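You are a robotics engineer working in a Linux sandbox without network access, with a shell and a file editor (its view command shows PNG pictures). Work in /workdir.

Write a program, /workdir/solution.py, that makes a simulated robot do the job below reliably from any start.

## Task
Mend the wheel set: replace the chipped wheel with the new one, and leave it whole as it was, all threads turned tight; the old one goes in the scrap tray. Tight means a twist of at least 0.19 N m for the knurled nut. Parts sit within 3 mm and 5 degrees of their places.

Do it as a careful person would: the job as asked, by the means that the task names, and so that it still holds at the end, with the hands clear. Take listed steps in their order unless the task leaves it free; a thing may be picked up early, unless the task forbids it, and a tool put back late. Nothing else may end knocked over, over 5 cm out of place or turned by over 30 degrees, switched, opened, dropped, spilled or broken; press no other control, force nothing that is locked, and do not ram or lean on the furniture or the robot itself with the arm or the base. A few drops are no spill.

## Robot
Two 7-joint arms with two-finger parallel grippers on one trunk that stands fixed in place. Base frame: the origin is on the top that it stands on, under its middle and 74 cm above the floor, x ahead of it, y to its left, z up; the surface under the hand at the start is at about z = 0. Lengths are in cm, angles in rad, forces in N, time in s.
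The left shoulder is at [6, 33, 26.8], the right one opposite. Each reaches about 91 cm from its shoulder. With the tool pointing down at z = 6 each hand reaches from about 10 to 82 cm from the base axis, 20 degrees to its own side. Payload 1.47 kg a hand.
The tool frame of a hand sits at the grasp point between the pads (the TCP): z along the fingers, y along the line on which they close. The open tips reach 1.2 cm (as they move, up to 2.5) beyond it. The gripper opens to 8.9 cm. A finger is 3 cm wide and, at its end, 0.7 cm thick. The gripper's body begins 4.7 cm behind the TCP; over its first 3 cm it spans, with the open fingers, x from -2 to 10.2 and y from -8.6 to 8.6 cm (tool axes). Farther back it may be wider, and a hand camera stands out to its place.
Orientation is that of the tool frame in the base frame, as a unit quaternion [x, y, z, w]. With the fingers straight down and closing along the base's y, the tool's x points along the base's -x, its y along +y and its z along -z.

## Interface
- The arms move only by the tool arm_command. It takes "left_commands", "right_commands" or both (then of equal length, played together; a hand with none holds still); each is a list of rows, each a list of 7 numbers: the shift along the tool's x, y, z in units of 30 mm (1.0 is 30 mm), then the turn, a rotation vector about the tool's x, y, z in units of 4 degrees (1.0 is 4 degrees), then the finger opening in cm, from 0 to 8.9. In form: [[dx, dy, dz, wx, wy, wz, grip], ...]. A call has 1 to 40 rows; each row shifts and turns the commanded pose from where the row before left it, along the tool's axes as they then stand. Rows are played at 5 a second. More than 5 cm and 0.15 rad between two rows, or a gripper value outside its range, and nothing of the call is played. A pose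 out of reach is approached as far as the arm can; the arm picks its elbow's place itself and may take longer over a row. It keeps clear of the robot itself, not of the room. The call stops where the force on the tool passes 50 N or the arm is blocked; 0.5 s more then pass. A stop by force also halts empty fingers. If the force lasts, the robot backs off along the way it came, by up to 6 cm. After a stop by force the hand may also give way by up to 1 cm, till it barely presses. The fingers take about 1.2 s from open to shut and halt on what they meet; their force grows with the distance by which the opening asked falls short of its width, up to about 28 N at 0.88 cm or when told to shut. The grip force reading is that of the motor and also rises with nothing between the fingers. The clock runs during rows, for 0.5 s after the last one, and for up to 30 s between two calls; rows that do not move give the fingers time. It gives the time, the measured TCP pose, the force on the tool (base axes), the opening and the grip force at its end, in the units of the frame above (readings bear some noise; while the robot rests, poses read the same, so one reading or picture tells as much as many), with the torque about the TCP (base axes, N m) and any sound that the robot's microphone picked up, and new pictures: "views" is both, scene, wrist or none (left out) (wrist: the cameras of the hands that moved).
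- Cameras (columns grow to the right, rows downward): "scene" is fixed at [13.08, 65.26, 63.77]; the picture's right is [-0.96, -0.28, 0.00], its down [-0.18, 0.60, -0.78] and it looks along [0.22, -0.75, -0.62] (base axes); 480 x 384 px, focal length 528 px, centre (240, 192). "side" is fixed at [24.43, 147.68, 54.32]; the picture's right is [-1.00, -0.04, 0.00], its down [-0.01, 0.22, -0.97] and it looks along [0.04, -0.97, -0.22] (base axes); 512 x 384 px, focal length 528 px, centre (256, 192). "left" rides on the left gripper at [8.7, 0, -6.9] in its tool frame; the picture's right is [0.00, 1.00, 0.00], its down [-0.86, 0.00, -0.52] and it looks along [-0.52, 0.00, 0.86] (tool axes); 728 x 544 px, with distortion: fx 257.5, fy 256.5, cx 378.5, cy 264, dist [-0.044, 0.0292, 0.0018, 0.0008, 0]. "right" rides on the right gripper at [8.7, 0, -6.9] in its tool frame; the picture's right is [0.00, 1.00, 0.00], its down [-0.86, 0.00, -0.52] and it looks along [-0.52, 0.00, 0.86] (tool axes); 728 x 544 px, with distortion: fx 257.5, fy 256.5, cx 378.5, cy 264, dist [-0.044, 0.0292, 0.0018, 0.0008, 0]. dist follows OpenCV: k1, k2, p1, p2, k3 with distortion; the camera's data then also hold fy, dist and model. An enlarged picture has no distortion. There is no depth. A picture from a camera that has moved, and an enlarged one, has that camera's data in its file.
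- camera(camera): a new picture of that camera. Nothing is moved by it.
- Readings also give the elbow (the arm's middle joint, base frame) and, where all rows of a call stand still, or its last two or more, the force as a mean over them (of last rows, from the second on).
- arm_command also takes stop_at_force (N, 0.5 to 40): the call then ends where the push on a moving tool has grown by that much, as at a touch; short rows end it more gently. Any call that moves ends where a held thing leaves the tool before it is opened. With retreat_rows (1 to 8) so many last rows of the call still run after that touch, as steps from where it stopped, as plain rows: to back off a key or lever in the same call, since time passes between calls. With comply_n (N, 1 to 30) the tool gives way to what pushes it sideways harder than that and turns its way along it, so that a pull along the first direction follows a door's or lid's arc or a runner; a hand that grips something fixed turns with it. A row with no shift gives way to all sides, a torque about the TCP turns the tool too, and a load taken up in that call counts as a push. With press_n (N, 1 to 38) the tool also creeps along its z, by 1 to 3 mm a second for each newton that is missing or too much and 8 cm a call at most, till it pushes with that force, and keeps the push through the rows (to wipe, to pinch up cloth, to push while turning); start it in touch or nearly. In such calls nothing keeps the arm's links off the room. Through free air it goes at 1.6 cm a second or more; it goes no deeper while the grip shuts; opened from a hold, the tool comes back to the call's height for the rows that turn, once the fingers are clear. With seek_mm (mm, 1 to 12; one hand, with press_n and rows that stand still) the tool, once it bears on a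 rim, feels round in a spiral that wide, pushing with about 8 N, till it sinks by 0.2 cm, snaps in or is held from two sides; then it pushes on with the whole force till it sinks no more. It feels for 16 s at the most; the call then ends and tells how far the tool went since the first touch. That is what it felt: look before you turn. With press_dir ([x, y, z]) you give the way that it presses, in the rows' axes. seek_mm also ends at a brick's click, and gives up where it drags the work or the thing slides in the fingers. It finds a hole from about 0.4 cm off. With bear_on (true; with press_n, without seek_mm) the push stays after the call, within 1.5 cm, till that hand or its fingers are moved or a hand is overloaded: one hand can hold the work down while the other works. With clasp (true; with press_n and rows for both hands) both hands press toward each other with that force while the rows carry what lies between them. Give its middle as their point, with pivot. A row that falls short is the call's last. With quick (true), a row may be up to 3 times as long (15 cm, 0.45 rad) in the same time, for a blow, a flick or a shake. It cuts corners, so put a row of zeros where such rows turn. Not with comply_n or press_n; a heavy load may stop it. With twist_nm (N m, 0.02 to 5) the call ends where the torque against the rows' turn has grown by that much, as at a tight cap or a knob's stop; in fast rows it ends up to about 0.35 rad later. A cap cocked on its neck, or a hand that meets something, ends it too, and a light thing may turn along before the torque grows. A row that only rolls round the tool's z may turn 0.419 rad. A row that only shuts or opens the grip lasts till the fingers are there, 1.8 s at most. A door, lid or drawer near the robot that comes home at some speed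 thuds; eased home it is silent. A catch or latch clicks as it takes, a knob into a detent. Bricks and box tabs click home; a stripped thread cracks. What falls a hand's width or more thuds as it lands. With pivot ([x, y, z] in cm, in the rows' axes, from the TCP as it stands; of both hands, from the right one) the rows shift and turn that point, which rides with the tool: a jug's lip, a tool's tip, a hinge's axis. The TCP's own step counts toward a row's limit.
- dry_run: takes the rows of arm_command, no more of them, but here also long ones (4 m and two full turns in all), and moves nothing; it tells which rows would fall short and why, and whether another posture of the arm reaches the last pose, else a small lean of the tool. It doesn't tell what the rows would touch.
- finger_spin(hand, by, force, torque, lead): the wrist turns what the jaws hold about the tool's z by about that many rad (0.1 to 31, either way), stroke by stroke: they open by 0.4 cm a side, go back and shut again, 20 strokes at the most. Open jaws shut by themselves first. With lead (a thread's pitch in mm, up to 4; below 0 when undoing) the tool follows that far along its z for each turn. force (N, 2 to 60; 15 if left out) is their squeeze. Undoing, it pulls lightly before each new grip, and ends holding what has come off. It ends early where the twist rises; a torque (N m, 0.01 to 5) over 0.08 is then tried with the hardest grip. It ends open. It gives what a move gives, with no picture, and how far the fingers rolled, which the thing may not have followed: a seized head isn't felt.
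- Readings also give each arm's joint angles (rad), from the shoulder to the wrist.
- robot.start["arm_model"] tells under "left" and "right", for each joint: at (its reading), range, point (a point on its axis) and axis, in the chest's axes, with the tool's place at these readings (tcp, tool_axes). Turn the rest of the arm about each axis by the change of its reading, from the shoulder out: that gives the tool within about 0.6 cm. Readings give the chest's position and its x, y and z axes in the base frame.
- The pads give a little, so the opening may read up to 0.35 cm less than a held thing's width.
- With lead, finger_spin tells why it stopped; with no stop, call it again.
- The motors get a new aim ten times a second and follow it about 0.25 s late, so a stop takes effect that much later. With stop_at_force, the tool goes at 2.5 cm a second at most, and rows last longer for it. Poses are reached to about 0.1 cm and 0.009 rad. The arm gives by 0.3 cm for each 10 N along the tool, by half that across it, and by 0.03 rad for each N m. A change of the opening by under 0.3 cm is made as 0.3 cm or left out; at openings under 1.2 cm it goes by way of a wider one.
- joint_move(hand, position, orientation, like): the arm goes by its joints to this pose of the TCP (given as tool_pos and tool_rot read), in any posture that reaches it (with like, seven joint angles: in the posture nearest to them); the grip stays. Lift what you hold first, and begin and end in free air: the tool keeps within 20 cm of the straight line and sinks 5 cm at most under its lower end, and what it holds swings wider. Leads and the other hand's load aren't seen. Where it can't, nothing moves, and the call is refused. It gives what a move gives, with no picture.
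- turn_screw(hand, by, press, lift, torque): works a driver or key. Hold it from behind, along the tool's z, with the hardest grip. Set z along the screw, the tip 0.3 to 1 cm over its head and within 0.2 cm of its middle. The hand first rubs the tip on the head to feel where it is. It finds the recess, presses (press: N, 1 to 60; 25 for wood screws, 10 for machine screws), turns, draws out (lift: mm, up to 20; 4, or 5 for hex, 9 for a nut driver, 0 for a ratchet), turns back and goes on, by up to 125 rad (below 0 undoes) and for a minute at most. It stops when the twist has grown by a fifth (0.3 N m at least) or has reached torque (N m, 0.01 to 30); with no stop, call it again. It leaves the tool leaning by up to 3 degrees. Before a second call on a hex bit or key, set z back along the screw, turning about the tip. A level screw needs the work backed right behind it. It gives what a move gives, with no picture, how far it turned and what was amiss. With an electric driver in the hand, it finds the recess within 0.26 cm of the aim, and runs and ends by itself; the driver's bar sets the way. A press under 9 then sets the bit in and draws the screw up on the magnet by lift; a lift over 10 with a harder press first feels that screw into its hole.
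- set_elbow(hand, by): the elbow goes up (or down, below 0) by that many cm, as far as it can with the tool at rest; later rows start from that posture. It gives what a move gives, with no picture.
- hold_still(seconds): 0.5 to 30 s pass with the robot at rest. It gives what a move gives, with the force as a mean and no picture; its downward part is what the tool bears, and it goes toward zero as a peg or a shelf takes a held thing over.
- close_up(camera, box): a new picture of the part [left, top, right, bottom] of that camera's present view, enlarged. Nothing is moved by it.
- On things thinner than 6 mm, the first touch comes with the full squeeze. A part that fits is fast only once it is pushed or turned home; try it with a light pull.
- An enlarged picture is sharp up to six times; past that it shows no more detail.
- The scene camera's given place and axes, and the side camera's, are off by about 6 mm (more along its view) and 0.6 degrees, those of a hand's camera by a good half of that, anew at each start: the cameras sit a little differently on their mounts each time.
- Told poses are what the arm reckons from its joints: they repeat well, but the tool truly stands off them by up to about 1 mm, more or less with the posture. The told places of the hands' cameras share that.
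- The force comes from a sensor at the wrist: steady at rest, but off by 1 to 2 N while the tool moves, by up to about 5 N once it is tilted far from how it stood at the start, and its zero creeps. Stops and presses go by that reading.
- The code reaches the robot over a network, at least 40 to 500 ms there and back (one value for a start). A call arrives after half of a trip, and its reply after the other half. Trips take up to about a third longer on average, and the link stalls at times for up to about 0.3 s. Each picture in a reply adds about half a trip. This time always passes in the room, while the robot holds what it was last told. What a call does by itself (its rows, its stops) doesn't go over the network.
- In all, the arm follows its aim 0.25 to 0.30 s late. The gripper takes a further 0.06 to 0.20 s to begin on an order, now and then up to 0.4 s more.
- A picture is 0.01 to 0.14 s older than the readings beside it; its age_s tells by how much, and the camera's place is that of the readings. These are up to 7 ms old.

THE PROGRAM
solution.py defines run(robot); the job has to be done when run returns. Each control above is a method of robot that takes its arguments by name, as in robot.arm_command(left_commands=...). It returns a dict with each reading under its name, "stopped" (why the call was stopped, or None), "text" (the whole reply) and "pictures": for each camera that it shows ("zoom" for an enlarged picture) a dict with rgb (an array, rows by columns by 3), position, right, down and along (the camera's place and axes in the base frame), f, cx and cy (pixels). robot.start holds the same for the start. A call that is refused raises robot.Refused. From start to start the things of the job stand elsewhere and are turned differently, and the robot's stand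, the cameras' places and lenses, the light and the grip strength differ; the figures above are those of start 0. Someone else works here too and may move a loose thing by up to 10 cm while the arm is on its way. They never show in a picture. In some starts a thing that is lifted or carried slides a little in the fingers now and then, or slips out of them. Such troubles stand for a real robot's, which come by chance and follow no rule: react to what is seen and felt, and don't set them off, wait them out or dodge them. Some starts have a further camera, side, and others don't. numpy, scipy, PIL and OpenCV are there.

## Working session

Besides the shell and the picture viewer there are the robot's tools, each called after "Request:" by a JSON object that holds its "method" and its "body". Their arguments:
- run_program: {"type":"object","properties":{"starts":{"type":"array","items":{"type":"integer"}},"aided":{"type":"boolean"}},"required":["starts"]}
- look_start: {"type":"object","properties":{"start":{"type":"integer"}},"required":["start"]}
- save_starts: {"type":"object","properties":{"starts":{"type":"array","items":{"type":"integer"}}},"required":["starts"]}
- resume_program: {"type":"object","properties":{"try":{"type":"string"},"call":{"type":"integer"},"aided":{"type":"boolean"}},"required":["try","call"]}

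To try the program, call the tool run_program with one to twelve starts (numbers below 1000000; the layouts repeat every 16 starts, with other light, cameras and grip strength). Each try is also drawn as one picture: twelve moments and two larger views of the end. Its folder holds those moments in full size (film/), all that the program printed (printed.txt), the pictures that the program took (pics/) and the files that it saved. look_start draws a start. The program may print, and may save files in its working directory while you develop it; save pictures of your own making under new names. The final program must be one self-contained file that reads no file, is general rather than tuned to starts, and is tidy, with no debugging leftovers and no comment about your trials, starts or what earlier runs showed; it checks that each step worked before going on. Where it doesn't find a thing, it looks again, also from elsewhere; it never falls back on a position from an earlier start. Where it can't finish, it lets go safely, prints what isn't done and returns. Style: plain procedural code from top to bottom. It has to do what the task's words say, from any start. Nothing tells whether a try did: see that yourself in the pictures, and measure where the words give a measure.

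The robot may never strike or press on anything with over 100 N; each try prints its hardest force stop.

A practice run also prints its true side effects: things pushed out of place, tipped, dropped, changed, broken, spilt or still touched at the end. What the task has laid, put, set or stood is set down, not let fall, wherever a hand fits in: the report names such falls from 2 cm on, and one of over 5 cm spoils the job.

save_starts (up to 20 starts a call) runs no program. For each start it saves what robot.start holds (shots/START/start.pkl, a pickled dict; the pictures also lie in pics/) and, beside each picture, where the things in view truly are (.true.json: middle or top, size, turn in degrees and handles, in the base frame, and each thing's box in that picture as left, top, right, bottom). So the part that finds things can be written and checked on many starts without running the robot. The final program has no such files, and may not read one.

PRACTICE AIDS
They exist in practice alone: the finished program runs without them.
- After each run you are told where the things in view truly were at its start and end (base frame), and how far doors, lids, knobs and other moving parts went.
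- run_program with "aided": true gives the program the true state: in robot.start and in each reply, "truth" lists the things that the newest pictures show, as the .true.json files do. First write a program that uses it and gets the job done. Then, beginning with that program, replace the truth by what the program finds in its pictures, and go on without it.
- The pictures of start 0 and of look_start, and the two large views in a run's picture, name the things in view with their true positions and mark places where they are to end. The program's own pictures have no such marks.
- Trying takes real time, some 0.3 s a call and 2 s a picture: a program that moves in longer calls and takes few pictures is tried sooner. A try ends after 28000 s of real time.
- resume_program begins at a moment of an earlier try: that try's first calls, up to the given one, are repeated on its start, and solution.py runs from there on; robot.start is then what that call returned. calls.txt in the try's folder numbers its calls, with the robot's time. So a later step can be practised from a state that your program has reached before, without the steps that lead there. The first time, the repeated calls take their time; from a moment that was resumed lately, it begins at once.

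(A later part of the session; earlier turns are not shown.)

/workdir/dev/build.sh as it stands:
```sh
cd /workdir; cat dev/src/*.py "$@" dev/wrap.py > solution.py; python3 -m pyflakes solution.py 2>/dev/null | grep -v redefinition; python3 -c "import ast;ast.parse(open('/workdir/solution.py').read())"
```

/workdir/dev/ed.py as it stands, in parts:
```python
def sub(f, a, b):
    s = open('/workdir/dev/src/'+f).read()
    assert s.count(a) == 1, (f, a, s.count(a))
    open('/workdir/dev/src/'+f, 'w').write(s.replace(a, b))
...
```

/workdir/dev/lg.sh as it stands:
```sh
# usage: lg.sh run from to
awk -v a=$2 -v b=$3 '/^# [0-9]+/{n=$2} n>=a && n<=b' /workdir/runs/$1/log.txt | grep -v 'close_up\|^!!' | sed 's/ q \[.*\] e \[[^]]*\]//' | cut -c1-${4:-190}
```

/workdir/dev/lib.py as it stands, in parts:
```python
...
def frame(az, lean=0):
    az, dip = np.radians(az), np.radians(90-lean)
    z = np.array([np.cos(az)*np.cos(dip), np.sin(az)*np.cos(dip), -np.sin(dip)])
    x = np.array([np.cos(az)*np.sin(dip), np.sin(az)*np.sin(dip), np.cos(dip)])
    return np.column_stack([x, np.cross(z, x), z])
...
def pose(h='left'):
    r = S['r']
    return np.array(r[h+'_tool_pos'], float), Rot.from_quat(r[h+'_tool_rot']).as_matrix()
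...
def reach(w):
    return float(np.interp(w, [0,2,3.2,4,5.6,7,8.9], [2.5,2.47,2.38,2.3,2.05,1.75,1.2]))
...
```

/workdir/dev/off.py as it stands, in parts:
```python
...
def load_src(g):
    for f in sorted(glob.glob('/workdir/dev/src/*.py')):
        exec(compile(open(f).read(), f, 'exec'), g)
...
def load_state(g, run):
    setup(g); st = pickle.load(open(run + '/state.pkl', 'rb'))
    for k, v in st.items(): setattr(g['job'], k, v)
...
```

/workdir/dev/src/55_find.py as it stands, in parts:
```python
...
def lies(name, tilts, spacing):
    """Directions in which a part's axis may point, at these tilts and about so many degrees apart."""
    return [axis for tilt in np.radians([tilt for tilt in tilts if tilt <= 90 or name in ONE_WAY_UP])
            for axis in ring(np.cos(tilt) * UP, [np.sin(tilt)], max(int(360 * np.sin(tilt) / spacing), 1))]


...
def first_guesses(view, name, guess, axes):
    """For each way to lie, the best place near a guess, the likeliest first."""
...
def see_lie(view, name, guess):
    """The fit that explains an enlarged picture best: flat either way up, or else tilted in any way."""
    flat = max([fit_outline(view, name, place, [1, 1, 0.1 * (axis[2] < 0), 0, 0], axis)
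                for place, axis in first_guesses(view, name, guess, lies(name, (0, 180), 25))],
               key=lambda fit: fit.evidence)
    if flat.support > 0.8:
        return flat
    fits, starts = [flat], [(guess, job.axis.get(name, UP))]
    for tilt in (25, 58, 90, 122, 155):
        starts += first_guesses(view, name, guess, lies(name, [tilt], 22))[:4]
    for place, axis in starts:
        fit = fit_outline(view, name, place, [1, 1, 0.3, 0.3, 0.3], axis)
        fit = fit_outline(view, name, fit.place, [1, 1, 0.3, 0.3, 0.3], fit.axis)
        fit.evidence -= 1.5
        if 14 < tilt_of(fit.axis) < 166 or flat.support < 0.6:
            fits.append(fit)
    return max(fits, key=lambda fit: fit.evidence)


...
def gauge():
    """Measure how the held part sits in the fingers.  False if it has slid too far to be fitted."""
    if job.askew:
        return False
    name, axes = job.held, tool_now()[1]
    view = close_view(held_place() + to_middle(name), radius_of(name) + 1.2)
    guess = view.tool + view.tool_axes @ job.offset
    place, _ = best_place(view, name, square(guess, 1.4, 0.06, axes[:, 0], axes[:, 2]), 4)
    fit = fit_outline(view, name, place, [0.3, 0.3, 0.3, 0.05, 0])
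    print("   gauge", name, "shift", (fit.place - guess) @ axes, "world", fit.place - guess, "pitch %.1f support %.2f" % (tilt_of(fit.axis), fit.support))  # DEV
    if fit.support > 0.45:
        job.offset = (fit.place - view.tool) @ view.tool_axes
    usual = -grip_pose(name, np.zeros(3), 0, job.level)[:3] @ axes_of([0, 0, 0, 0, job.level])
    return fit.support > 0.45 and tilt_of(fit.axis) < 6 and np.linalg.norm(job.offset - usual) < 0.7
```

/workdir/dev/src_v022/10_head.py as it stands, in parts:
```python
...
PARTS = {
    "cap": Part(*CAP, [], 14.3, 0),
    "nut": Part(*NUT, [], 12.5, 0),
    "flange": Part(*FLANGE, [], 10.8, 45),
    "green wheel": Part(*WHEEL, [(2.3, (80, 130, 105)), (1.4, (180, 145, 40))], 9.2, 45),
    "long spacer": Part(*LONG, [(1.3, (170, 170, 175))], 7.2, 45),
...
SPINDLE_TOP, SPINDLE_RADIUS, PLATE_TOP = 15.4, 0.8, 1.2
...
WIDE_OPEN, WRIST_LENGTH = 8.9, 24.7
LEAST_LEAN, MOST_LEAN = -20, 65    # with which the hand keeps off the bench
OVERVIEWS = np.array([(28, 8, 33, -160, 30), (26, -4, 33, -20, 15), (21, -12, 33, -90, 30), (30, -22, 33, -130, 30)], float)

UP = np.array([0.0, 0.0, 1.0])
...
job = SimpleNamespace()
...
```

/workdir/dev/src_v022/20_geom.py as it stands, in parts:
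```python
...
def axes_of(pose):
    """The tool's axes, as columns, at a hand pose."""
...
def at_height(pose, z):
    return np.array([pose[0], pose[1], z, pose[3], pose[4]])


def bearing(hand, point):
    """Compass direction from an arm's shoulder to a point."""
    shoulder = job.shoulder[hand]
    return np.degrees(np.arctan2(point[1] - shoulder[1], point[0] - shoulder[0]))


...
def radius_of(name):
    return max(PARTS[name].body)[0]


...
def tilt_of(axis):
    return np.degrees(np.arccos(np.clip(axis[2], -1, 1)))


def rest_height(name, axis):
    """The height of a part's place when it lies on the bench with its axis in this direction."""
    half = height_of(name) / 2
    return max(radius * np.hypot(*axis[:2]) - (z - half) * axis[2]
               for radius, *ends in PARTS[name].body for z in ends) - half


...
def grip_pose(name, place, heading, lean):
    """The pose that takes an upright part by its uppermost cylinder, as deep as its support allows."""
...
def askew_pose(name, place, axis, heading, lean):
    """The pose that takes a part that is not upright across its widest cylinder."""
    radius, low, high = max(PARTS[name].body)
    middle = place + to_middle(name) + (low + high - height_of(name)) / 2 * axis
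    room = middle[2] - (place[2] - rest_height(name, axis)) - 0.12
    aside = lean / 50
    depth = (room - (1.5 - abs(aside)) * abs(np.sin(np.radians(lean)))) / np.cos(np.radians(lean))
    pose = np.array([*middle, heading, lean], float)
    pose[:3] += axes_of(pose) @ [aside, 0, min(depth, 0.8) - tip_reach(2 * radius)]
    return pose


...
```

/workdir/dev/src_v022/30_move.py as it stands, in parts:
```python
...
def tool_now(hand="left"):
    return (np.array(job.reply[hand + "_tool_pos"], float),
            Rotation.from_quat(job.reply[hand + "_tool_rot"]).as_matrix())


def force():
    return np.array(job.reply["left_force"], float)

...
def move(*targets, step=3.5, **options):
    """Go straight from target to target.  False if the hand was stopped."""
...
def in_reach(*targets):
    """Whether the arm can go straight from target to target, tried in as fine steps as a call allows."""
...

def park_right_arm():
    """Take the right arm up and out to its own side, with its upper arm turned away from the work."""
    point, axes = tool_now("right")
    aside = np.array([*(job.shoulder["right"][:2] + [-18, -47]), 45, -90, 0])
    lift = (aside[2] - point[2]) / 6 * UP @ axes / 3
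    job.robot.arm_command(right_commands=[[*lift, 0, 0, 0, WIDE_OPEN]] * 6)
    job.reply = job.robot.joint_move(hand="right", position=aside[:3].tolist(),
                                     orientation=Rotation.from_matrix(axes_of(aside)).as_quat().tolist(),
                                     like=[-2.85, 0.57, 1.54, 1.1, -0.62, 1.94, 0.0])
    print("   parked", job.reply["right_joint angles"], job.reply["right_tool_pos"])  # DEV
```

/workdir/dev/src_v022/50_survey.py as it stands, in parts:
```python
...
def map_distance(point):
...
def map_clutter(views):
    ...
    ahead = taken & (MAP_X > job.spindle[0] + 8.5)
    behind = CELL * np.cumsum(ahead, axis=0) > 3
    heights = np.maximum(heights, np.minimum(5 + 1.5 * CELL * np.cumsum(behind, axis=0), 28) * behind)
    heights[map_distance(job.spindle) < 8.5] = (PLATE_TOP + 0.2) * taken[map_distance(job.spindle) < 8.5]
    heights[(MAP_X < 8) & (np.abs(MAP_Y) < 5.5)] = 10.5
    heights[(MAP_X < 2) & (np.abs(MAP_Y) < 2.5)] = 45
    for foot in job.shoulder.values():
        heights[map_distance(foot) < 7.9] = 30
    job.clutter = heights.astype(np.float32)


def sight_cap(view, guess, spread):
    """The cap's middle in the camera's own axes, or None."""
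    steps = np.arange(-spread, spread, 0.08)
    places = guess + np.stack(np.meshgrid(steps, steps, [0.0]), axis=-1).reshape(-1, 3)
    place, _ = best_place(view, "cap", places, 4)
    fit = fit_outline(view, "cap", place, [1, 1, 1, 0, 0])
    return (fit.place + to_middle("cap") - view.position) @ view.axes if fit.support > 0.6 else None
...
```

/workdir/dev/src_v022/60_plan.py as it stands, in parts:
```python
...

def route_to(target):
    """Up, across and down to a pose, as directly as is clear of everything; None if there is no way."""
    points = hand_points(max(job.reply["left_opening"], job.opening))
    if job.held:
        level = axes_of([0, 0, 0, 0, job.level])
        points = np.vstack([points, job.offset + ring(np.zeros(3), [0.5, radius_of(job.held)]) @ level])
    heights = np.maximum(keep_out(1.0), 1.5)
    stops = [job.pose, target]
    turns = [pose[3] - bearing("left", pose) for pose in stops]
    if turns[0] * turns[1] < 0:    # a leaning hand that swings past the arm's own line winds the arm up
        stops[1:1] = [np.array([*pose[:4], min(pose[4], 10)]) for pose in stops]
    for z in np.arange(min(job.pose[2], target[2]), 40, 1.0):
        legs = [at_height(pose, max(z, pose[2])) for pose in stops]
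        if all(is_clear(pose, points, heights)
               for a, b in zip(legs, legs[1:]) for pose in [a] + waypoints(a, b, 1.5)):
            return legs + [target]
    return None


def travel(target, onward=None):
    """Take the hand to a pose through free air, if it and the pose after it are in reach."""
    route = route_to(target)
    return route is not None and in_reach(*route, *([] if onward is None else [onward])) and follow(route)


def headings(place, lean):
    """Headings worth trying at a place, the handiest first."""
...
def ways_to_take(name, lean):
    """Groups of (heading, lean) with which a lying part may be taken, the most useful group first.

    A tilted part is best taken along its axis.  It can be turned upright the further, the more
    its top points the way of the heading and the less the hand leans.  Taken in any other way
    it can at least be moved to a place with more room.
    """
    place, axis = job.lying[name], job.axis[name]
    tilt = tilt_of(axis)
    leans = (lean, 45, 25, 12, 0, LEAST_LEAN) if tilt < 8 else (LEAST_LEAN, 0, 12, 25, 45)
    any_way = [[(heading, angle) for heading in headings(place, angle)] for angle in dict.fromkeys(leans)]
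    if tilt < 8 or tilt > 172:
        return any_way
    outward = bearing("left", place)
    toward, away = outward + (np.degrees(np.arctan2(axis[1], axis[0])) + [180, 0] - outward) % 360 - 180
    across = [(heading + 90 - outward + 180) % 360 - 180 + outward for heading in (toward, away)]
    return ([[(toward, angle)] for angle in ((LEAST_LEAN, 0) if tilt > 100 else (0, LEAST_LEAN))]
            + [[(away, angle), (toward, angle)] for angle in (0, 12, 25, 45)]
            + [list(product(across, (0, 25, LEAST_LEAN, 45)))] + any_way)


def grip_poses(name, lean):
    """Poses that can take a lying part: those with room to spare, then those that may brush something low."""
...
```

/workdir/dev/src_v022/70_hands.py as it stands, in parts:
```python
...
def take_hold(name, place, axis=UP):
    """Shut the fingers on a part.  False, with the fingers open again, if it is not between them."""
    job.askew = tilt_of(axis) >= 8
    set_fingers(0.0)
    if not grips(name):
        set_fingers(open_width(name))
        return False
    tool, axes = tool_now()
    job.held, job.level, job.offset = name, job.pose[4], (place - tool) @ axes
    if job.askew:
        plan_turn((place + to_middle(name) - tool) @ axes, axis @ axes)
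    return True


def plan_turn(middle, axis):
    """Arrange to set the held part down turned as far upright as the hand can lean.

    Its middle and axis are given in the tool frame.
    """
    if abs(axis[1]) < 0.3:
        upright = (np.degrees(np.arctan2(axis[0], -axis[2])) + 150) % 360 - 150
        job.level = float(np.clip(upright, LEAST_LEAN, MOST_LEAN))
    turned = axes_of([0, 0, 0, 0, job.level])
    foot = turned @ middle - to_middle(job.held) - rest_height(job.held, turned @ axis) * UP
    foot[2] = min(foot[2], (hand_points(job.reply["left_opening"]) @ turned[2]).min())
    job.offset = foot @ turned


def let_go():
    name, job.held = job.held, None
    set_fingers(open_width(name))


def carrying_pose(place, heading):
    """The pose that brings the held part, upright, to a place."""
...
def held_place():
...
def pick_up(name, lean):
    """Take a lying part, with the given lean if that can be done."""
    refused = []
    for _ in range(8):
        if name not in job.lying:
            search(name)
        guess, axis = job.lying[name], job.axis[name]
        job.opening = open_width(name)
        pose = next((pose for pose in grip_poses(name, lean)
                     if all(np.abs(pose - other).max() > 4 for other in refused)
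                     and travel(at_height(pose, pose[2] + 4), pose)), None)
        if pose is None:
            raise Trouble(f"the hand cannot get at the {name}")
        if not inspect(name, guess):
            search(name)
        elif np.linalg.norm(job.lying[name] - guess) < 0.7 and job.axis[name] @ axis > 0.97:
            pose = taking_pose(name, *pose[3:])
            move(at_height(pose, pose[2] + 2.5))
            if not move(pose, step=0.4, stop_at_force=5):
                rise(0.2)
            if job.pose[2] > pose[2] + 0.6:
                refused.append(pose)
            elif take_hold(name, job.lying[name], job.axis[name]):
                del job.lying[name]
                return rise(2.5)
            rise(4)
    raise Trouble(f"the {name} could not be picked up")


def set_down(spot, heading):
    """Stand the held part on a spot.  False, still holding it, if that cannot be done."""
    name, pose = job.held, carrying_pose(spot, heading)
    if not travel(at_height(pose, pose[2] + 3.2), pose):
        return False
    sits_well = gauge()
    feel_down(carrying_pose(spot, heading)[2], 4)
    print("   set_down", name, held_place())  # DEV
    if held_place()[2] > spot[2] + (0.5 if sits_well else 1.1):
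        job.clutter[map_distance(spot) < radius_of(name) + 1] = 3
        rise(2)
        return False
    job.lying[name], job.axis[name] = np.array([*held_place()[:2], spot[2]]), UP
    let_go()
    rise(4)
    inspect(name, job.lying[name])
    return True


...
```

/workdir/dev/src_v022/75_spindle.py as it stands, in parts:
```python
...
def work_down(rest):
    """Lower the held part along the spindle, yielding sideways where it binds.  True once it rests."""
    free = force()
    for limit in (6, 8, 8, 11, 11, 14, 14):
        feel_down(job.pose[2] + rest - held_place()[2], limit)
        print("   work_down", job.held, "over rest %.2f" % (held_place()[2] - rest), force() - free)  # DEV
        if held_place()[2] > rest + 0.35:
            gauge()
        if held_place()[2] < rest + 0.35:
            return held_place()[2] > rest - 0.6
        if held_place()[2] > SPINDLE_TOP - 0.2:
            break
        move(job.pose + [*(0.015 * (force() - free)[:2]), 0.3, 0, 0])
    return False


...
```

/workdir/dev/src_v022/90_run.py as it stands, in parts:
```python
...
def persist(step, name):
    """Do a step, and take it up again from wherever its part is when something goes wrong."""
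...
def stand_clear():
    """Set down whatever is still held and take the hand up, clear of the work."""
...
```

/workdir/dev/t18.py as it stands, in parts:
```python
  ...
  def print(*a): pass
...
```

```bash
cd /workdir/dev; cat > e1.py <<'E'
from ed import *
sub('55_find.py','''    for tilt in (25, 58, 90, 122, 155):
        starts += first_guesses(view, name, guess, lies(name, [tilt], 22))[:4]
''','''    for tilt, spacing, count in ((25, 22, 4), (58, 22, 4), (90, 9, 12), (122, 22, 4), (155, 22, 4)):
        starts += first_guesses(view, name, guess, lies(name, [tilt], spacing))[:count]
''')
# --- pitch of the held part
sub('55_find.py','''    if fit.support > 0.45:
        job.offset = (fit.place - view.tool) @ view.tool_axes
    usual = -grip_pose(name, np.zeros(3), 0, job.level)[:3] @ axes_of([0, 0, 0, 0, job.level])
    return fit.support > 0.45 and tilt_of(fit.axis) < 6 and np.linalg.norm(job.offset - usual) < 0.7
''','''    if fit.support < 0.45:
        return False
    job.offset = (fit.place - view.tool) @ view.tool_axes
    if tilt_of(fit.axis) > 4:
        job.level = upright_lean(fit.axis @ view.tool_axes)
    usual = -grip_pose(name, np.zeros(3), 0, job.level)[:3] @ axes_of([0, 0, 0, 0, job.level])
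    return abs(job.level - PARTS[name].lean) < 12 and np.linalg.norm(job.offset - usual) < 0.7
''')
sub('20_geom.py','''def rest_height(''','''def upright_lean(axis):
    """The lean, as far as the hand can take it, that stands up an axis given in the tool frame."""
    lean = (np.degrees(np.arctan2(axis[0], -axis[2])) + 150) % 360 - 150
    return float(np.clip(lean, LEAST_LEAN, MOST_LEAN))


def rest_height(''')
sub('70_hands.py','''        upright = (np.degrees(np.arctan2(axis[0], -axis[2])) + 150) % 360 - 150
        job.level = float(np.clip(upright, LEAST_LEAN, MOST_LEAN))
''','''        job.level = upright_lean(axis)
''')
sub('75_spindle.py','''        move(job.pose + [*(0.015 * (force() - free)[:2]), 0.3, 0, 0])
''','''        place = job.pose[:3] + axes_of(job.pose) @ job.offset
        move(carrying_pose(place + [*(0.015 * (force() - free)[:2]), 0.3], job.pose[3]))
''')
E
python3 e1.py; cd ..; sed -i 's/\[1,4,7\]/[1,4,12]/' dev/t22.py; python3 dev/t22.py | cut -c1-200
```

```text
/022_start7 147_zoom.png namespace(place=array([ 20.754, -41.551,   0.987]), axis=array([ 0.978, -0.207,  0.019]), support=np.float64(0.7372881355932204), evidence=6.75) 5.2549729347229
/022_start7 184_zoom.png namespace(place=array([ 20.741, -41.551,   0.979]), axis=array([ 0.978, -0.206,  0.022]), support=np.float64(0.7457627118644068), evidence=5.0) 6.091906309127808
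/022_start7 285_zoom.png namespace(place=array([ 21.398, -39.809,   0.   ]), axis=array([0., 0., 1.]), support=0.0, evidence=0.0) 0.2577087879180908
/022_start5 478_zoom.png namespace(place=array([ 21.656, -18.468,   0.633]), axis=array([-0.555,  0.001, -0.832]), support=np.float64(0.9430379746835443), evidence=16.75) 9.71380877494812
/022_start5 504_zoom.png namespace(place=array([ 21.685, -18.478,   0.63 ]), axis=array([-0.554, -0.   , -0.832]), support=np.float64(0.8994413407821229), evidence=17.5) 10.081439018249512
/022_start5 529_zoom.png namespace(place=array([ 21.65 , -18.492,   0.612]), axis=array([-0.554, -0.   , -0.832]), support=np.float64(0.8988095238095238), evidence=16.5) 10.318027257919312
```

```bash
cd /workdir/dev; cat > e1.py <<'E'
from ed import *
sub('20_geom.py','''    aside = lean / 50
    depth = (room - (1.5 - abs(aside)) * abs(np.sin(np.radians(lean)))) / np.cos(np.radians(lean))
''','''    aside, sine = max(lean, 25) / 50, np.sin(np.radians(lean))
    depth = (room - 1.5 * abs(sine) + aside * sine) / np.cos(np.radians(lean))
''')
sub('70_hands.py','''    if abs(axis[1]) < 0.3:
        job.level = upright_lean(axis)
    turned = axes_of([0, 0, 0, 0, job.level])
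''','''    if abs(axis[1]) < 0.3:
        job.level = upright_lean(axis)
    turned = axes_of([0, 0, 0, 0, job.level])
    job.on_edge = (turned @ axis)[0] > 0.85 and job.level == MOST_LEAN
''')
sub('70_hands.py','''    job.askew = tilt_of(axis) >= 8
''','''    job.askew, job.on_edge = tilt_of(axis) >= 8, False
''')
sub('70_hands.py','''    job.lying[name], job.axis[name] = np.array([*held_place()[:2], spot[2]]), UP
    let_go()
''','''    if job.on_edge:
        roll_upright()
    job.lying[name], job.axis[name] = np.array([*held_place()[:2], spot[2]]), UP
    let_go()
''')
sub('70_hands.py','''def set_down(spot''','''def roll_upright():
    """Draw the held part back over the bench, so that it swivels between the pads toward upright."""
    pressed = at_height(job.pose, job.pose[2] - 0.2)
    back = -0.8 * radius_of(job.held) * axes_of([*job.pose[:4], 0])[:, 0]
    move(pressed, pressed + [*back[:2], -0.2, 0, 0], step=0.15)


def set_down(spot''')
sub('70_hands.py','''def let_go():
    name, job.held = job.held, None''','''def let_go():
    name, job.held = job.held, None''')
# --- routes round the wrist's dead point
sub('60_plan.py','''    stops = [job.pose, target]
    turns = [pose[3] - bearing("left", pose) for pose in stops]
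    if turns[0] * turns[1] < 0:    # a leaning hand that swings past the arm's own line winds the arm up
        stops[1:1] = [np.array([*pose[:4], min(pose[4], 10)]) for pose in stops]
''','''    stops = [job.pose, target]
    turns = [pose[3] - bearing("left", pose) for pose in stops]
    if turns[0] * turns[1] < 0 or (abs(job.pose[4] - target[4]) > 15 and min(np.abs(turns)) < 40):
        stops[1:1] = straighten(job.pose) + straighten(target)[::-1]
''')
sub('60_plan.py','''def route_to(''','''def straighten(pose):
    """Poses that take the lean out of the hand well aside of the arm's own line, where the wrist would fold over."""
    turn = pose[3] - bearing("left", pose)
    heading = pose[3] - turn + np.copysign(max(abs(turn), 45), turn)
    return [np.array([*pose[:3], heading, lean]) for lean in (pose[4], 10) if pose[4] > 15]


def route_to(''')
sub('60_plan.py','''    """Take the hand to a pose through free air, if it and the pose after it are in reach."""
''','''    """Take the hand to a pose through free air, if it and the pose after it are in reach."""
    if not job.held and target[4] < job.pose[4]:
        unfold_wrist()
''')
sub('30_move.py','''def park_right_arm''','''def unfold_wrist():
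    """If the wrist has folded over, in which way it cannot point down, turn it back high over the bench."""
    joints = np.array(job.reply["left_joint angles"])
    high = at_height(job.pose, 38)
    if joints[5] > -0.1 or abs(joints[4]) < 1.2 or not (in_reach(high) and move(high)):
        return
    joints = np.array(job.reply["left_joint angles"])
    if joints[5] < 0:
        like = joints * [1, 1, 1, 1, 1, -1, 1] - np.pi * np.sign(joints) * [0, 0, 0, 0, 1, 0, 1]
        job.reply = job.robot.joint_move(hand="left", position=high[:3].tolist(), like=like.tolist(),
                                         orientation=Rotation.from_matrix(axes_of(high)).as_quat().tolist())


def park_right_arm''')
E
python3 e1.py; cd ..; cat > dev/exp6.py <<'E'
import pickle as _pk
def run(robot):
    st = _pk.load(open(STATE, 'rb'))
    job.robot, job.reply = robot, robot.start
    for k, v in st.items():
        if k != 'rng': setattr(job, k, v)
    point, axes = job.aim = tool_now()
    heading = np.degrees(np.arctan2(axes[1, 0], axes[0, 0]))
    job.pose = np.array([*point, (heading + 250) % 360 - 250, np.degrees(np.arccos(-axes[2, 2]))])
    job.held, job.opening = None, 8.9
    real = robot.start
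    robot.start = dict(real, pictures=_pk.load(open('/workdir/shots/%s/start.pkl' % NUMBER, 'rb'))['pictures'])
    try:
        for name in TODO:
            job.watch = name
            print("==", name)
            persist(put_on, name)
    except Trouble as e:
        print("Stopped", e)
    stand_clear()
E
ls shots | tr '\n' ' '; echo 'STATE, NUMBER, TODO = "/workdir/runs/022_start5/state.pkl", 5, ["flange"]' > dev/par.py; sh dev/build.sh dev/exp6.py dev/par.py
```

```text
0 1 10 11 12 13 14 15 2 3 4 5 6 7 8 9 
```

Request:
{"method": "resume_program", "body": {"try": "022_start5", "call": 772, "aided": true}}

```text
start 5: the program ran to its end; ended at 4592 s after 1228 calls; force stops 0; side effects: none; picture: runs/023_start5/film.png
truly, at the start (base frame, cm): new wheel middle [25.7, -13.1, 0.8], turned -143.0 degrees; white wheel middle [16.0, -15.0, 6.4], turned -90.0 degrees; long spacer middle [16.0, -15.0, 8.2], turned -90.0 degrees; green wheel middle [16.0, -15.0, 10.0], turned -90.0 degrees; clamping flange middle [16.0, -15.0, 11.6], turned -90.0 degrees; knurled nut middle [16.0, -15.0, 13.3], turned -90.0 degrees; thread cap middle [16.0, -15.0, 15.2], turned -90.0 degrees; chipped wheel middle [16.0, -15.0, 3.6], turned -90.0 degrees; scrap tray top [17.0, 5.0, 0.4], turned -90.0 degrees; dressing stick carton middle [48.0, -62.0, 3.0], turned -83.0 degrees; leaflet middle [46.5, -13.9, 13.3], turned -82.0 degrees
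truly, at the end (base frame, cm): 
!! 1226 follow<travel<set_down flange stopped in row 38 : the held thing left the tool; the commanded pose is now the measured one
Stopped the flange slipped out of the hand
```

```bash
cd /workdir; sh dev/lg.sh 023_start5 0 60 160 | grep -v 'overview\|set_elbow\|ranked\|camera\|hold_still\|recover'; grep trouble runs/023_start5/log.txt; tail -22 runs/023_start5/log.txt | cut -c1-160
```

```text
== flange
# 2 follow<travel<pick_up t1577 [29.84, 12.85, 7.57] az-76/45 F [-1.7, -0.5, 0.8] Tz 0.18 o 5.68 0.2  
   inspect flange [29.47  9.99  1.19] axis [-0.75 -0.66  0.07] ev -9.0 support 0.19 True
# 21 follow<travel<look_closer t1622 [29.24, 8.21, 7.53] az-47/0 F [-1.0, -1.3, 1.0] Tz -0.01 o 8.88 0.0  
   inspect flange [28.92  7.96  0.06] axis [-0.  0. -1.] ev 16.8 support 0.87 True
# 24 follow<travel<pick_up t1627 [27.87, 7.78, 6.9] az-168/20 F [-1.0, -0.4, 1.1] Tz 0.0 o 5.68 0.0  
   inspect flange [28.9   8.02  0.01] axis [-0. -0. -1.] ev 18.2 support 0.89 True
# 26 pick_up<fetch<put_on t1629 [27.98, 7.83, 5.31] az-168/20 F [-0.9, -0.4, 1.1] Tz 0.0 o 5.68 0.1  
# 27 pick_up<fetch<put_on t1631 [27.94, 7.77, 2.79] az-168/20 F [-0.9, -0.8, 0.9] Tz 0.01 o 5.68 0.1  
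# 28 set_fingers<take_hold<pick_up t1633 [27.96, 7.85, 2.8] az-168/20 F [-1.1, -0.9, 1.1] Tz 0.01 o 3.92 27.1  
# 29 rise<pick_up<fetch t1634 [27.95, 7.82, 5.3] az-168/20 F [-0.9, -0.2, 0.1] Tz -0.02 o 3.92 27.4  
# 30 dry NO in_reach<free_spots<put_aside left hand would fall short: row 23 (row 23: the arm would meet the robot's body; short by 0.0 cm and 0.087 rad; anothe
# 33 follow<travel<set_down t1641 [29.17, 16.98, 6.28] az-93/65 F [-1.5, -0.6, -0.2] Tz 0.19 o 3.92 27.0  
# 35 feel_down<set_down<put_aside t1646 [29.19, 16.91, 3.11] az-93/65 F [-1.3, -0.5, 1.8] Tz 0.23 o 3.92 26.8 TOUCH 13  
   set_down flange [29.1  15.    0.02]
# 36 roll_upright<set_down<put_aside t1650 [29.01, 18.1, 3.06] az-94/66 F [-1.0, -4.4, 11.7] Tz 0.18 o 3.92 27.2  
# 37 set_fingers<let_go<set_down t1651 [29.02, 18.13, 3.05] az-94/66 F [-1.6, -0.2, 0.5] Tz 0.22 o 5.64 0.0  
# 38 rise<set_down<put_aside t1653 [29.23, 18.51, 6.66] az-93/65 F [-1.9, -0.6, 0.6] Tz 0.24 o 5.64 0.1  
   TRUE clamping flange [29.0, 12.5, 0.8] tilt 180 yaw -54.0 [0.0, 1.6]
   inspect flange [29.54 14.17  0.53] axis [ 0.18  0.33 -0.93] ev -7.8 support 0.38 True
# 40 dry NO in_reach<travel<pick_up left hand would fall short: row 6 (row 6: the arm would meet the robot's body; short by 0.4 cm and 0.087 rad; another postur
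# 42 follow<travel<pick_up t1663 [29.34, 16.86, 7.47] az-111/45 F [-1.1, -0.4, 0.7] Tz 0.08 o 5.64 0.0  
   TRUE clamping flange [29.0, 12.5, 0.8] tilt 180 yaw -54.0 [0.0, 1.6]
   inspect flange [29.28 14.8   1.19] axis [-0.71 -0.7  -0.03] ev -8.5 support 0.19 True
   trouble the flange slipped out of the hand
   trouble the flange could not be taken the right way up
   trouble the flange slipped out of the hand
   trouble the flange could not be taken the right way up
   trouble the flange could not be taken the right way up
   trouble the flange slipped out of the hand
# 1212 set_elbow t4547 [30.0, -21.99, 32.98] az-130/30 F [-0.3, -2.6, 0.5] Tz -0.13 o 8.84 0.0 q [ 1.2  0.3 -0.3  1.5  0.6  1.3 -1.5] e [12 21 54]  ['left hand 
# 1213 camera overview<likely_places<search
   ranked [(0.54, [29.8, 9.8, 0.0])]
   ranked [(0.18, [30.0, 9.8, 0.0]), (0.07, [26.0, -13.0, 0.0]), (0.06, [27.0, -24.0, 0.0]), (0.02, [29.8, -1.5, 0.0]), (0.02, [20.2, 8.0, 0.0])]
# 1215 follow<travel<look_closer t4565 [29.82, 9.68, 7.47] az-45/0 F [0.1, -2.6, 1.1] Tz -0.03 o 8.84 0.2 q [ 1.2 -0.2 -0.5  2.7 -0.1  0.6  0.1] e [ 8 35 56]  
# 1216 close_up close_view<inspect<look_closer
   TRUE clamping flange [29.8, 9.7, 0.8] tilt 180 yaw -179.0 [0.0, 1.6]
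   inspect flange [29.82  9.68  0.05] axis [ 0. -0. -1.] ev 18.5 support 0.92 True
# 1218 follow<travel<pick_up t4571 [30.16, 10.65, 6.84] az75/20 F [-0.7, -2.7, 0.7] Tz -0.03 o 5.64 0.1 q [ 1.1 -0.2 -0.5  2.8  0.6  0.4  1.4] e [ 7 36 56]  
# 1219 close_up close_view<inspect<pick_up
   TRUE clamping flange [29.8, 9.7, 0.8] tilt 180 yaw -179.0 [0.0, 1.6]
   inspect flange [29.8   9.72  0.01] axis [ 0.  0. -1.] ev 21.2 support 0.92 True
# 1220 pick_up<fetch<put_on t4572 [30.08, 10.71, 5.3] az76/20 F [-0.2, -2.7, 0.6] Tz -0.04 o 5.64 0.0 q [ 1.1 -0.2 -0.5  2.8  0.7  0.4  1.3] e [ 8 34 57]  
# 1221 pick_up<fetch<put_on t4574 [30.07, 10.68, 2.8] az76/20 F [-0.1, -2.9, 0.5] Tz -0.05 o 5.64 0.0 q [ 1.2 -0.  -0.5  2.8  0.9  0.4  1.1] e [10 30 56]  
# 1222 set_fingers<take_hold<pick_up t4576 [30.08, 10.68, 2.82] az76/20 F [0.0, -2.7, 1.1] Tz -0.06 o 3.96 28.1 q [ 1.2 -0.  -0.5  2.8  0.9  0.4  1.1] e [10 30 
# 1223 rise<pick_up<fetch t4577 [29.99, 10.66, 5.23] az76/20 F [-0.5, -2.5, -0.2] Tz -0.03 o 3.96 28.2 q [ 1.1 -0.2 -0.5  2.8  0.7  0.4  1.3] e [ 8 34 56]  
!! 1226 follow<travel<set_down flange stopped in row 38 : the held thing left the tool; the commanded pose is now the measured one
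# 1226 follow<travel<set_down t4587 [30.15, 13.93, 6.38] az-96/65 F [-0.3, -2.7, 0.7] Tz -0.02 o 0.64 1.4 q [ 1.5 -1.2 -2.   2.9 -0.2  0.4 -1.8] e [ 8 61 37] st
   trouble the flange slipped out of the hand
Stopped the flange slipped out of the hand
# 1227 set_fingers<let_go<release t4589 [30.14, 13.91, 6.38] az-96/65 F [-0.5, -2.6, 0.5] Tz 0.02 o 5.68 0.0 q [ 1.5 -1.2 -2.   2.9 -0.2  0.4 -1.8] e [ 8 61 37]
# 1228 stand_clear t4592 [30.18, 13.92, 29.97] az-96/65 F [-0.6, -2.7, 0.6] Tz 0.02 o 5.68 0.1 q [ 1.2 -1.4 -1.   2.8  0.   0.9 -1.2] e [-1 60 36]  
```

```bash
cd /workdir/dev; cat > e1.py <<'E'
from ed import *
sub('10_head.py','''LEAST_LEAN, MOST_LEAN = -20, 65    # with which the hand keeps off the bench
''','''LEAST_LEAN, MOST_LEAN = -20, 65    # with which the hand keeps off the bench
FLIP_LEANS = -35, 72    # for the flange, which will not stand on its rim and so is turned over in one go
''')
sub('20_geom.py','''    """The lean, as far as the hand can take it, that stands up an axis given in the tool frame."""
    lean = (np.degrees(np.arctan2(axis[0], -axis[2])) + 150) % 360 - 150
    return float(np.clip(lean, LEAST_LEAN, MOST_LEAN))
''','''    """The lean that stands up an axis given in the tool frame."""
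    return float((np.degrees(np.arctan2(axis[0], -axis[2])) + 150) % 360 - 150)
''')
sub('20_geom.py','''    aside, sine = max(lean, 25) / 50, np''','''    aside, sine = lean / 50 if lean >= LEAST_LEAN else 0.5, np''')
sub('70_hands.py','''    if abs(axis[1]) < 0.3:
        job.level = upright_lean(axis)
    turned = axes_of([0, 0, 0, 0, job.level])
    job.on_edge = (turned @ axis)[0] > 0.85 and job.level == MOST_LEAN
''','''    job.flipping = job.level < LEAST_LEAN
    if abs(axis[1]) < 0.3:
        job.level = np.clip(upright_lean(axis), LEAST_LEAN, FLIP_LEANS[1] if job.flipping else MOST_LEAN)
    turned = axes_of([0, 0, 0, 0, job.level])
''')
sub('70_hands.py','job.askew, job.on_edge =','job.askew, job.flipping =')
sub('70_hands.py','if job.on_edge:','if job.flipping:')
sub('60_plan.py','''    if tilt < 8 or tilt > 172:
        return any_way
''','''    if name == "flange" and tilt > 172:
        return [[(heading, FLIP_LEANS[0]) for heading in headings(place, 0)]] + any_way
    if tilt < 8 or tilt > 172:
        return any_way
''')
E
python3 e1.py; cd ..; sed -i 's/persist(put_on, name)/put_on(name)/' dev/exp6.py; sed -i 's/^    try:/    job.lying.pop("flange"); job.lying["flange"] = np.array([28.9, 8, 0.]); job.axis["flange"] = -UP\n    try:/' dev/exp6.py;  sh dev/build.sh dev/exp6.py dev/par.py
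```

```text
(no output)
```

Request:
{"method": "resume_program", "body": {"try": "022_start5", "call": 772, "aided": true}}

```text
start 5: the program ran to its end; ended at 1643 s after 38 calls; force stops 0; side effects: none; picture: runs/024_start5/film.png
truly, at the start (base frame, cm): new wheel middle [25.7, -13.1, 0.8], turned -143.0 degrees; white wheel middle [16.0, -15.0, 6.4], turned -90.0 degrees; long spacer middle [16.0, -15.0, 8.2], turned -90.0 degrees; green wheel middle [16.0, -15.0, 10.0], turned -90.0 degrees; clamping flange middle [16.0, -15.0, 11.6], turned -90.0 degrees; knurled nut middle [16.0, -15.0, 13.3], turned -90.0 degrees; thread cap middle [16.0, -15.0, 15.2], turned -90.0 degrees; chipped wheel middle [16.0, -15.0, 3.6], turned -90.0 degrees; scrap tray top [17.0, 5.0, 0.4], turned -90.0 degrees; dressing stick carton middle [48.0, -62.0, 3.0], turned -83.0 degrees; leaflet middle [46.5, -13.9, 13.3], turned -82.0 degrees
truly, at the end (base frame, cm): new wheel middle [16.0, -15.0, 3.6], turned -155.0 degrees; white wheel middle [16.0, -15.0, 6.4], turned 3.0 degrees; long spacer middle [16.0, -15.0, 8.2], turned 165.0 degrees; green wheel middle [16.0, -15.0, 10.0], turned -88.0 degrees; clamping flange middle [16.0, -15.0, 11.6], turned -97.0 degrees; knurled nut middle [28.0, -4.0, 0.8], turned 145.0 degrees; thread cap middle [26.6, -23.4, 0.9], turned -88.0 degrees; chipped wheel middle [17.3, 5.2, 1.2], turned -120.0 degrees; scrap tray top [17.0, 5.0, 0.4], turned -90.0 degrees; scrap tray middle [17.0, 5.0, 1.4], turned -90.0 degrees; leaflet middle [46.6, -13.8, 13.3], turned -82.0 degrees
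```

```bash
cd /workdir; sh dev/lg.sh 024_start5 0 60 160 | grep -v 'overview\|set_elbow\|ranked\|camera\|hold_still\|recover'; echo 'STATE, NUMBER, TODO = "/workdir/runs/022_start14/state.pkl", 14, ["nut"]' > dev/par.py; sed -i '/job.lying.pop("flange")/d' dev/exp6.py;  sh dev/build.sh dev/exp6.py dev/par.py
```

```text
== flange
# 2 follow<travel<pick_up t1580 [29.43, 9.62, 6.87] az72/35 F [-1.3, -0.5, 0.7] Tz 0.09 o 5.68 0.1  
   inspect flange [28.89  7.97 -0.01] axis [ 0.  0. -1.] ev 21.8 support 0.93 True
# 5 pick_up<fetch<put_on t1584 [29.38, 9.62, 5.34] az72/35 F [-1.5, -0.8, 0.7] Tz 0.1 o 5.68 0.0  
# 6 pick_up<fetch<put_on t1586 [29.41, 9.63, 2.9] az72/35 F [-1.7, -0.4, 0.6] Tz 0.11 o 5.68 0.0  
# 7 set_fingers<take_hold<pick_up t1588 [29.44, 9.62, 2.92] az72/35 F [-1.3, -0.2, 1.0] Tz 0.09 o 4.0 27.4  
# 8 rise<pick_up<fetch t1589 [29.37, 9.59, 5.37] az72/35 F [-1.5, -0.7, -0.1] Tz 0.09 o 4.0 26.9  
# 10 dry NO in_reach<travel<set_down left hand would fall short: row 29, 30, 31, 32, 33, 34 (row 29: the arm would meet the robot's body; short by 0.0 cm and 0.
# 13 follow<travel<set_down t1601 [26.18, 18.51, 14.41] az-95/72 F [-2.0, -1.0, -0.5] Tz 0.25 o 4.0 27.9  
# 14 follow<travel<set_down t1603 [26.29, 18.58, 6.37] az-96/72 F [-1.4, -0.3, 0.5] Tz 0.2 o 4.0 27.1  
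# 16 feel_down<set_down<put_aside t1608 [26.3, 18.6, 3.19] az-96/72 F [-1.1, -0.7, 1.3] Tz 0.23 o 4.0 27.8 TOUCH 14  
   set_down flange [26.11 16.07  0.  ]
# 17 roll_upright<set_down<put_aside t1611 [26.42, 20.2, 2.85] az-96/72 F [-1.9, -0.9, 1.1] Tz 0.2 o 4.0 27.6  
# 18 set_fingers<let_go<set_down t1612 [26.43, 20.2, 2.75] az-96/72 F [-1.7, -0.9, 0.7] Tz 0.24 o 5.68 0.0  
# 19 rise<set_down<put_aside t1614 [26.34, 20.12, 6.76] az-95/72 F [-1.8, -0.5, 1.0] Tz 0.25 o 5.68 0.0  
   TRUE clamping flange [26.4, 19.2, 0.8] tilt 0 yaw -71.0 [0.0, 1.6]
   inspect flange [26.45 19.24 -0.  ] axis [-0. -0.  1.] ev 30.8 support 0.94 True
# 22 follow<travel<pick_up t1618 [26.42, 20.02, 7.56] az-89/45 F [-1.4, -0.9, 1.1] Tz 0.16 o 5.68 0.0  
   TRUE clamping flange [26.4, 19.2, 0.8] tilt 0 yaw -71.0 [0.0, 1.6]
   inspect flange [26.42 19.25 -0.  ] axis [-0.  0.  1.] ev 29.8 support 1.00 True
# 25 pick_up<fetch<put_on t1621 [26.43, 20.11, 6.03] az-89/45 F [-1.4, -0.5, 1.3] Tz 0.15 o 5.68 0.0  
# 26 pick_up<fetch<put_on t1623 [26.39, 20.08, 3.55] az-89/45 F [-1.5, -1.0, 0.7] Tz 0.15 o 5.68 0.0  
# 27 set_fingers<take_hold<pick_up t1625 [26.4, 20.08, 3.55] az-89/45 F [-1.6, -1.2, 1.0] Tz 0.17 o 2.81 28.3  
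# 28 rise<pick_up<fetch t1626 [26.39, 20.06, 6.05] az-89/45 F [-1.7, -0.6, 0.2] Tz 0.17 o 2.81 27.5  
# 30 follow<travel<spindle_heading t1631 [16.42, -14.13, 20.17] az-113/45 F [-1.3, -0.3, -0.4] Tz 0.11 o 2.81 27.4  
   TRUE clamping flange [16.1, -14.9, 17.4] tilt 0 yaw -96.0 [16.6, 18.3]
   gauge flange shift [ 0.08  0.02 -0.09] world [-0.02  0.02  0.12] pitch 0.7 support 0.97
# 32 slide_on<put_on t1633 [16.33, -14.26, 19.74] az-113/45 F [-1.0, -0.7, -0.5] Tz 0.06 o 2.81 28.2  
# 33 feel_down<work_down<slide_on t1638 [16.36, -14.23, 14.31] az-113/45 F [-1.4, 0.3, 1.5] Tz 0.12 o 2.76 27.7 TOUCH 19  
   work_down flange over rest 0.08 [-0.4  1.   2. ]
# 34 set_fingers<let_go<put_on t1639 [16.36, -14.22, 14.31] az-113/45 F [-1.4, -0.2, 1.0] Tz 0.11 o 5.68 0.0  
# 36 follow<travel<spindle_heading t1641 [16.32, -14.24, 20.89] az-113/45 F [-1.5, -0.8, 0.4] Tz 0.09 o 5.68 0.1  
   TRUE clamping flange [16.0, -15.0, 11.6] tilt 0 yaw -97.0 [10.8, 12.4]
   onspindle flange [ 16.01 -14.98  10.97] off [-0.   -0.03  0.17] support 0.96 True
# 38 stand_clear t1643 [16.26, -14.16, 29.92] az-113/45 F [-1.5, -0.9, 0.7] Tz 0.1 o 5.68 0.0  
```

Request:
{"method": "resume_program", "body": {"try": "022_start14", "call": 430, "aided": true}}

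```text
start 14: the program ran to its end; ended at 1034 s after 56 calls; force stops 0; side effects: none; picture: runs/025_start14/film.png
truly, at the start (base frame, cm): new wheel middle [26.9, -35.3, 0.8], turned 84.0 degrees; white wheel middle [21.0, -15.0, 6.4], turned -90.0 degrees; long spacer middle [21.0, -15.0, 8.2], turned -90.0 degrees; green wheel middle [21.0, -15.0, 10.0], turned -90.0 degrees; clamping flange middle [21.0, -15.0, 11.6], turned -90.0 degrees; knurled nut middle [21.0, -15.0, 13.3], turned -90.0 degrees; thread cap middle [21.0, -15.0, 15.2], turned -90.0 degrees; chipped wheel middle [21.0, -15.0, 3.6], turned -90.0 degrees; scrap tray top [22.0, 5.0, 0.4], turned -90.0 degrees; leaflet middle [53.9, -19.1, 13.3], turned -107.0 degrees; scrap tray middle [22.0, 5.0, 1.4], turned -90.0 degrees; dressing stick carton middle [53.0, -62.0, 3.0], turned -83.0 degrees
truly, at the end (base frame, cm): new wheel middle [21.0, -15.0, 3.6], turned -145.0 degrees; white wheel middle [21.0, -15.0, 6.4], turned -94.0 degrees; long spacer middle [21.0, -15.0, 8.2], turned -91.0 degrees; green wheel middle [21.0, -15.0, 10.0], turned -90.0 degrees; clamping flange middle [21.0, -15.0, 11.6], turned -105.0 degrees; knurled nut middle [21.0, -15.0, 13.3], turned 67.0 degrees; thread cap middle [29.0, -21.0, 0.9], turned -25.0 degrees; chipped wheel middle [22.0, 5.3, 1.2], turned -138.0 degrees; scrap tray top [22.0, 5.0, 0.4], turned -90.0 degrees; scrap tray middle [22.0, 5.0, 1.4], turned -90.0 degrees; leaflet middle [53.9, -19.1, 13.3], turned -107.0 degrees
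!! 47 screw_down_nut<put_on nut stopped in row 15 : the torque grew by the amount asked; the commanded pose is now the measured one
```

```bash
cd /workdir; head -9 runs/025_start14/log.txt | sed 's/F \[.*\] Tz.* q / q /' | cut -c1-170; cat > dev/t25.py <<'E'
import sys, time, re; sys.path.insert(0,'/workdir/dev')
from off import *
load_src(globals())
load_state(globals(),'/workdir/runs/022_start11')
job.reply={'left_opening':3.6,'left_joint angles':[0,0,0,0,0,1,0]}
job.lying['cap']=np.array([33.7,-16.42,0.46]); job.axis['cap']=np.array([0.36,-0.03,-0.93]); job.opening=3.6
job.pose=np.array([21,-10,20,-70,0.])
for k in range(4):
    P=list(grip_poses('cap',0)); R=[route_to(at_height(p,p[2]+4)) is not None for p in P]
    print(k,len(P),sum(R),[p[3:].round().tolist() for p,r in zip(P,R) if r][:8])
    near=map_distance(job.lying['cap'])<15
    job.clutter[near]=np.maximum(job.clutter[near]-2,np.minimum(job.clutter[near],0.5))
E
python3 dev/t25.py
```

```text
== nut
# 2 unfold_wrist<travel<pick_up t895 [21.16, -14.26, 37.92] az-108/45  q [ 0.4  0.1  0.6  1.6 -2.5 -1.   2. ] e [13 27 55]  
# 3 joint_move t900 [21.23, -14.24, 38.07] az-108/45  q [ 0.4 -0.4  0.6  2.2  1.   1.  -1.4] e [-2 33 56]  
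# 5 follow<travel<pick_up t906 [31.04, -14.03, 6.46] az-32/0  q [ 0.6  0.5  0.6  2.  -0.4  0.8  0.8] e [20 21 50]  
# 6 set_elbow t908 [31.05, -14.04, 6.51] az-32/0  q [ 0.7  0.5  0.4  2.  -0.2  0.8  0.7] e [18 20 51]  ['left hand out of reach, approached as far as the arm can: row 1']
# 7 close_up close_view<inspect<pick_up
   TRUE knurled nut [31.0, -13.9, 0.8] tilt 0 yaw 101.0 [0.0, 1.6]
   inspect nut [ 30.9  -13.87   0.  ] axis [ 0. -0.  1.] ev 11.8 support 0.82 True
# 8 pick_up<fetch<put_on t910 [30.93, -13.87, 5.02] az-32/0  q [ 0.7  0.5  0.4  2.  -0.2  0.7  0.7] e [18 19 50]  
0 0 0 []
1 11 11 [[14.0, 25.0], [4.0, 25.0], [-5.0, 25.0], [-6.0, 25.0], [-181.0, -20.0], [24.0, 25.0], [-181.0, 0.0], [-16.0, 25.0]]
2 33 33 [[-185.0, 0.0], [-185.0, 12.0], [-5.0, 12.0], [-5.0, 25.0], [-151.0, -20.0], [-181.0, -20.0], [-181.0, 0.0], [-151.0, 0.0]]
3 51 51 [[-185.0, 0.0], [-185.0, 12.0], [-5.0, 12.0], [-5.0, 25.0], [85.0, 0.0], [85.0, 25.0], [85.0, 45.0], [-95.0, 0.0]]
```

```bash
cd /workdir/dev; cat > e1.py <<'E'
from ed import *
sub('50_survey.py','''    job.clutter = heights.astype(np.float32)
''','''    job.clutter = heights.astype(np.float32)
    job.bare_clutter = np.maximum(job.clutter - 3, np.minimum(job.clutter, PLATE_TOP + 0.2))


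def allow_closer(place):
    """Take the allowance for safety off the map round a place that the hand cannot get at otherwise."""
    near = map_distance(place) < 15
    job.clutter[near] = job.bare_clutter[near]
''')
sub('70_hands.py','''        if pose is None:
            raise''','''        if pose is None:
            allow_closer(guess)
            raise''')
E
python3 e1.py; cd ..; sh dev/build.sh
```

```text
(no output)
```

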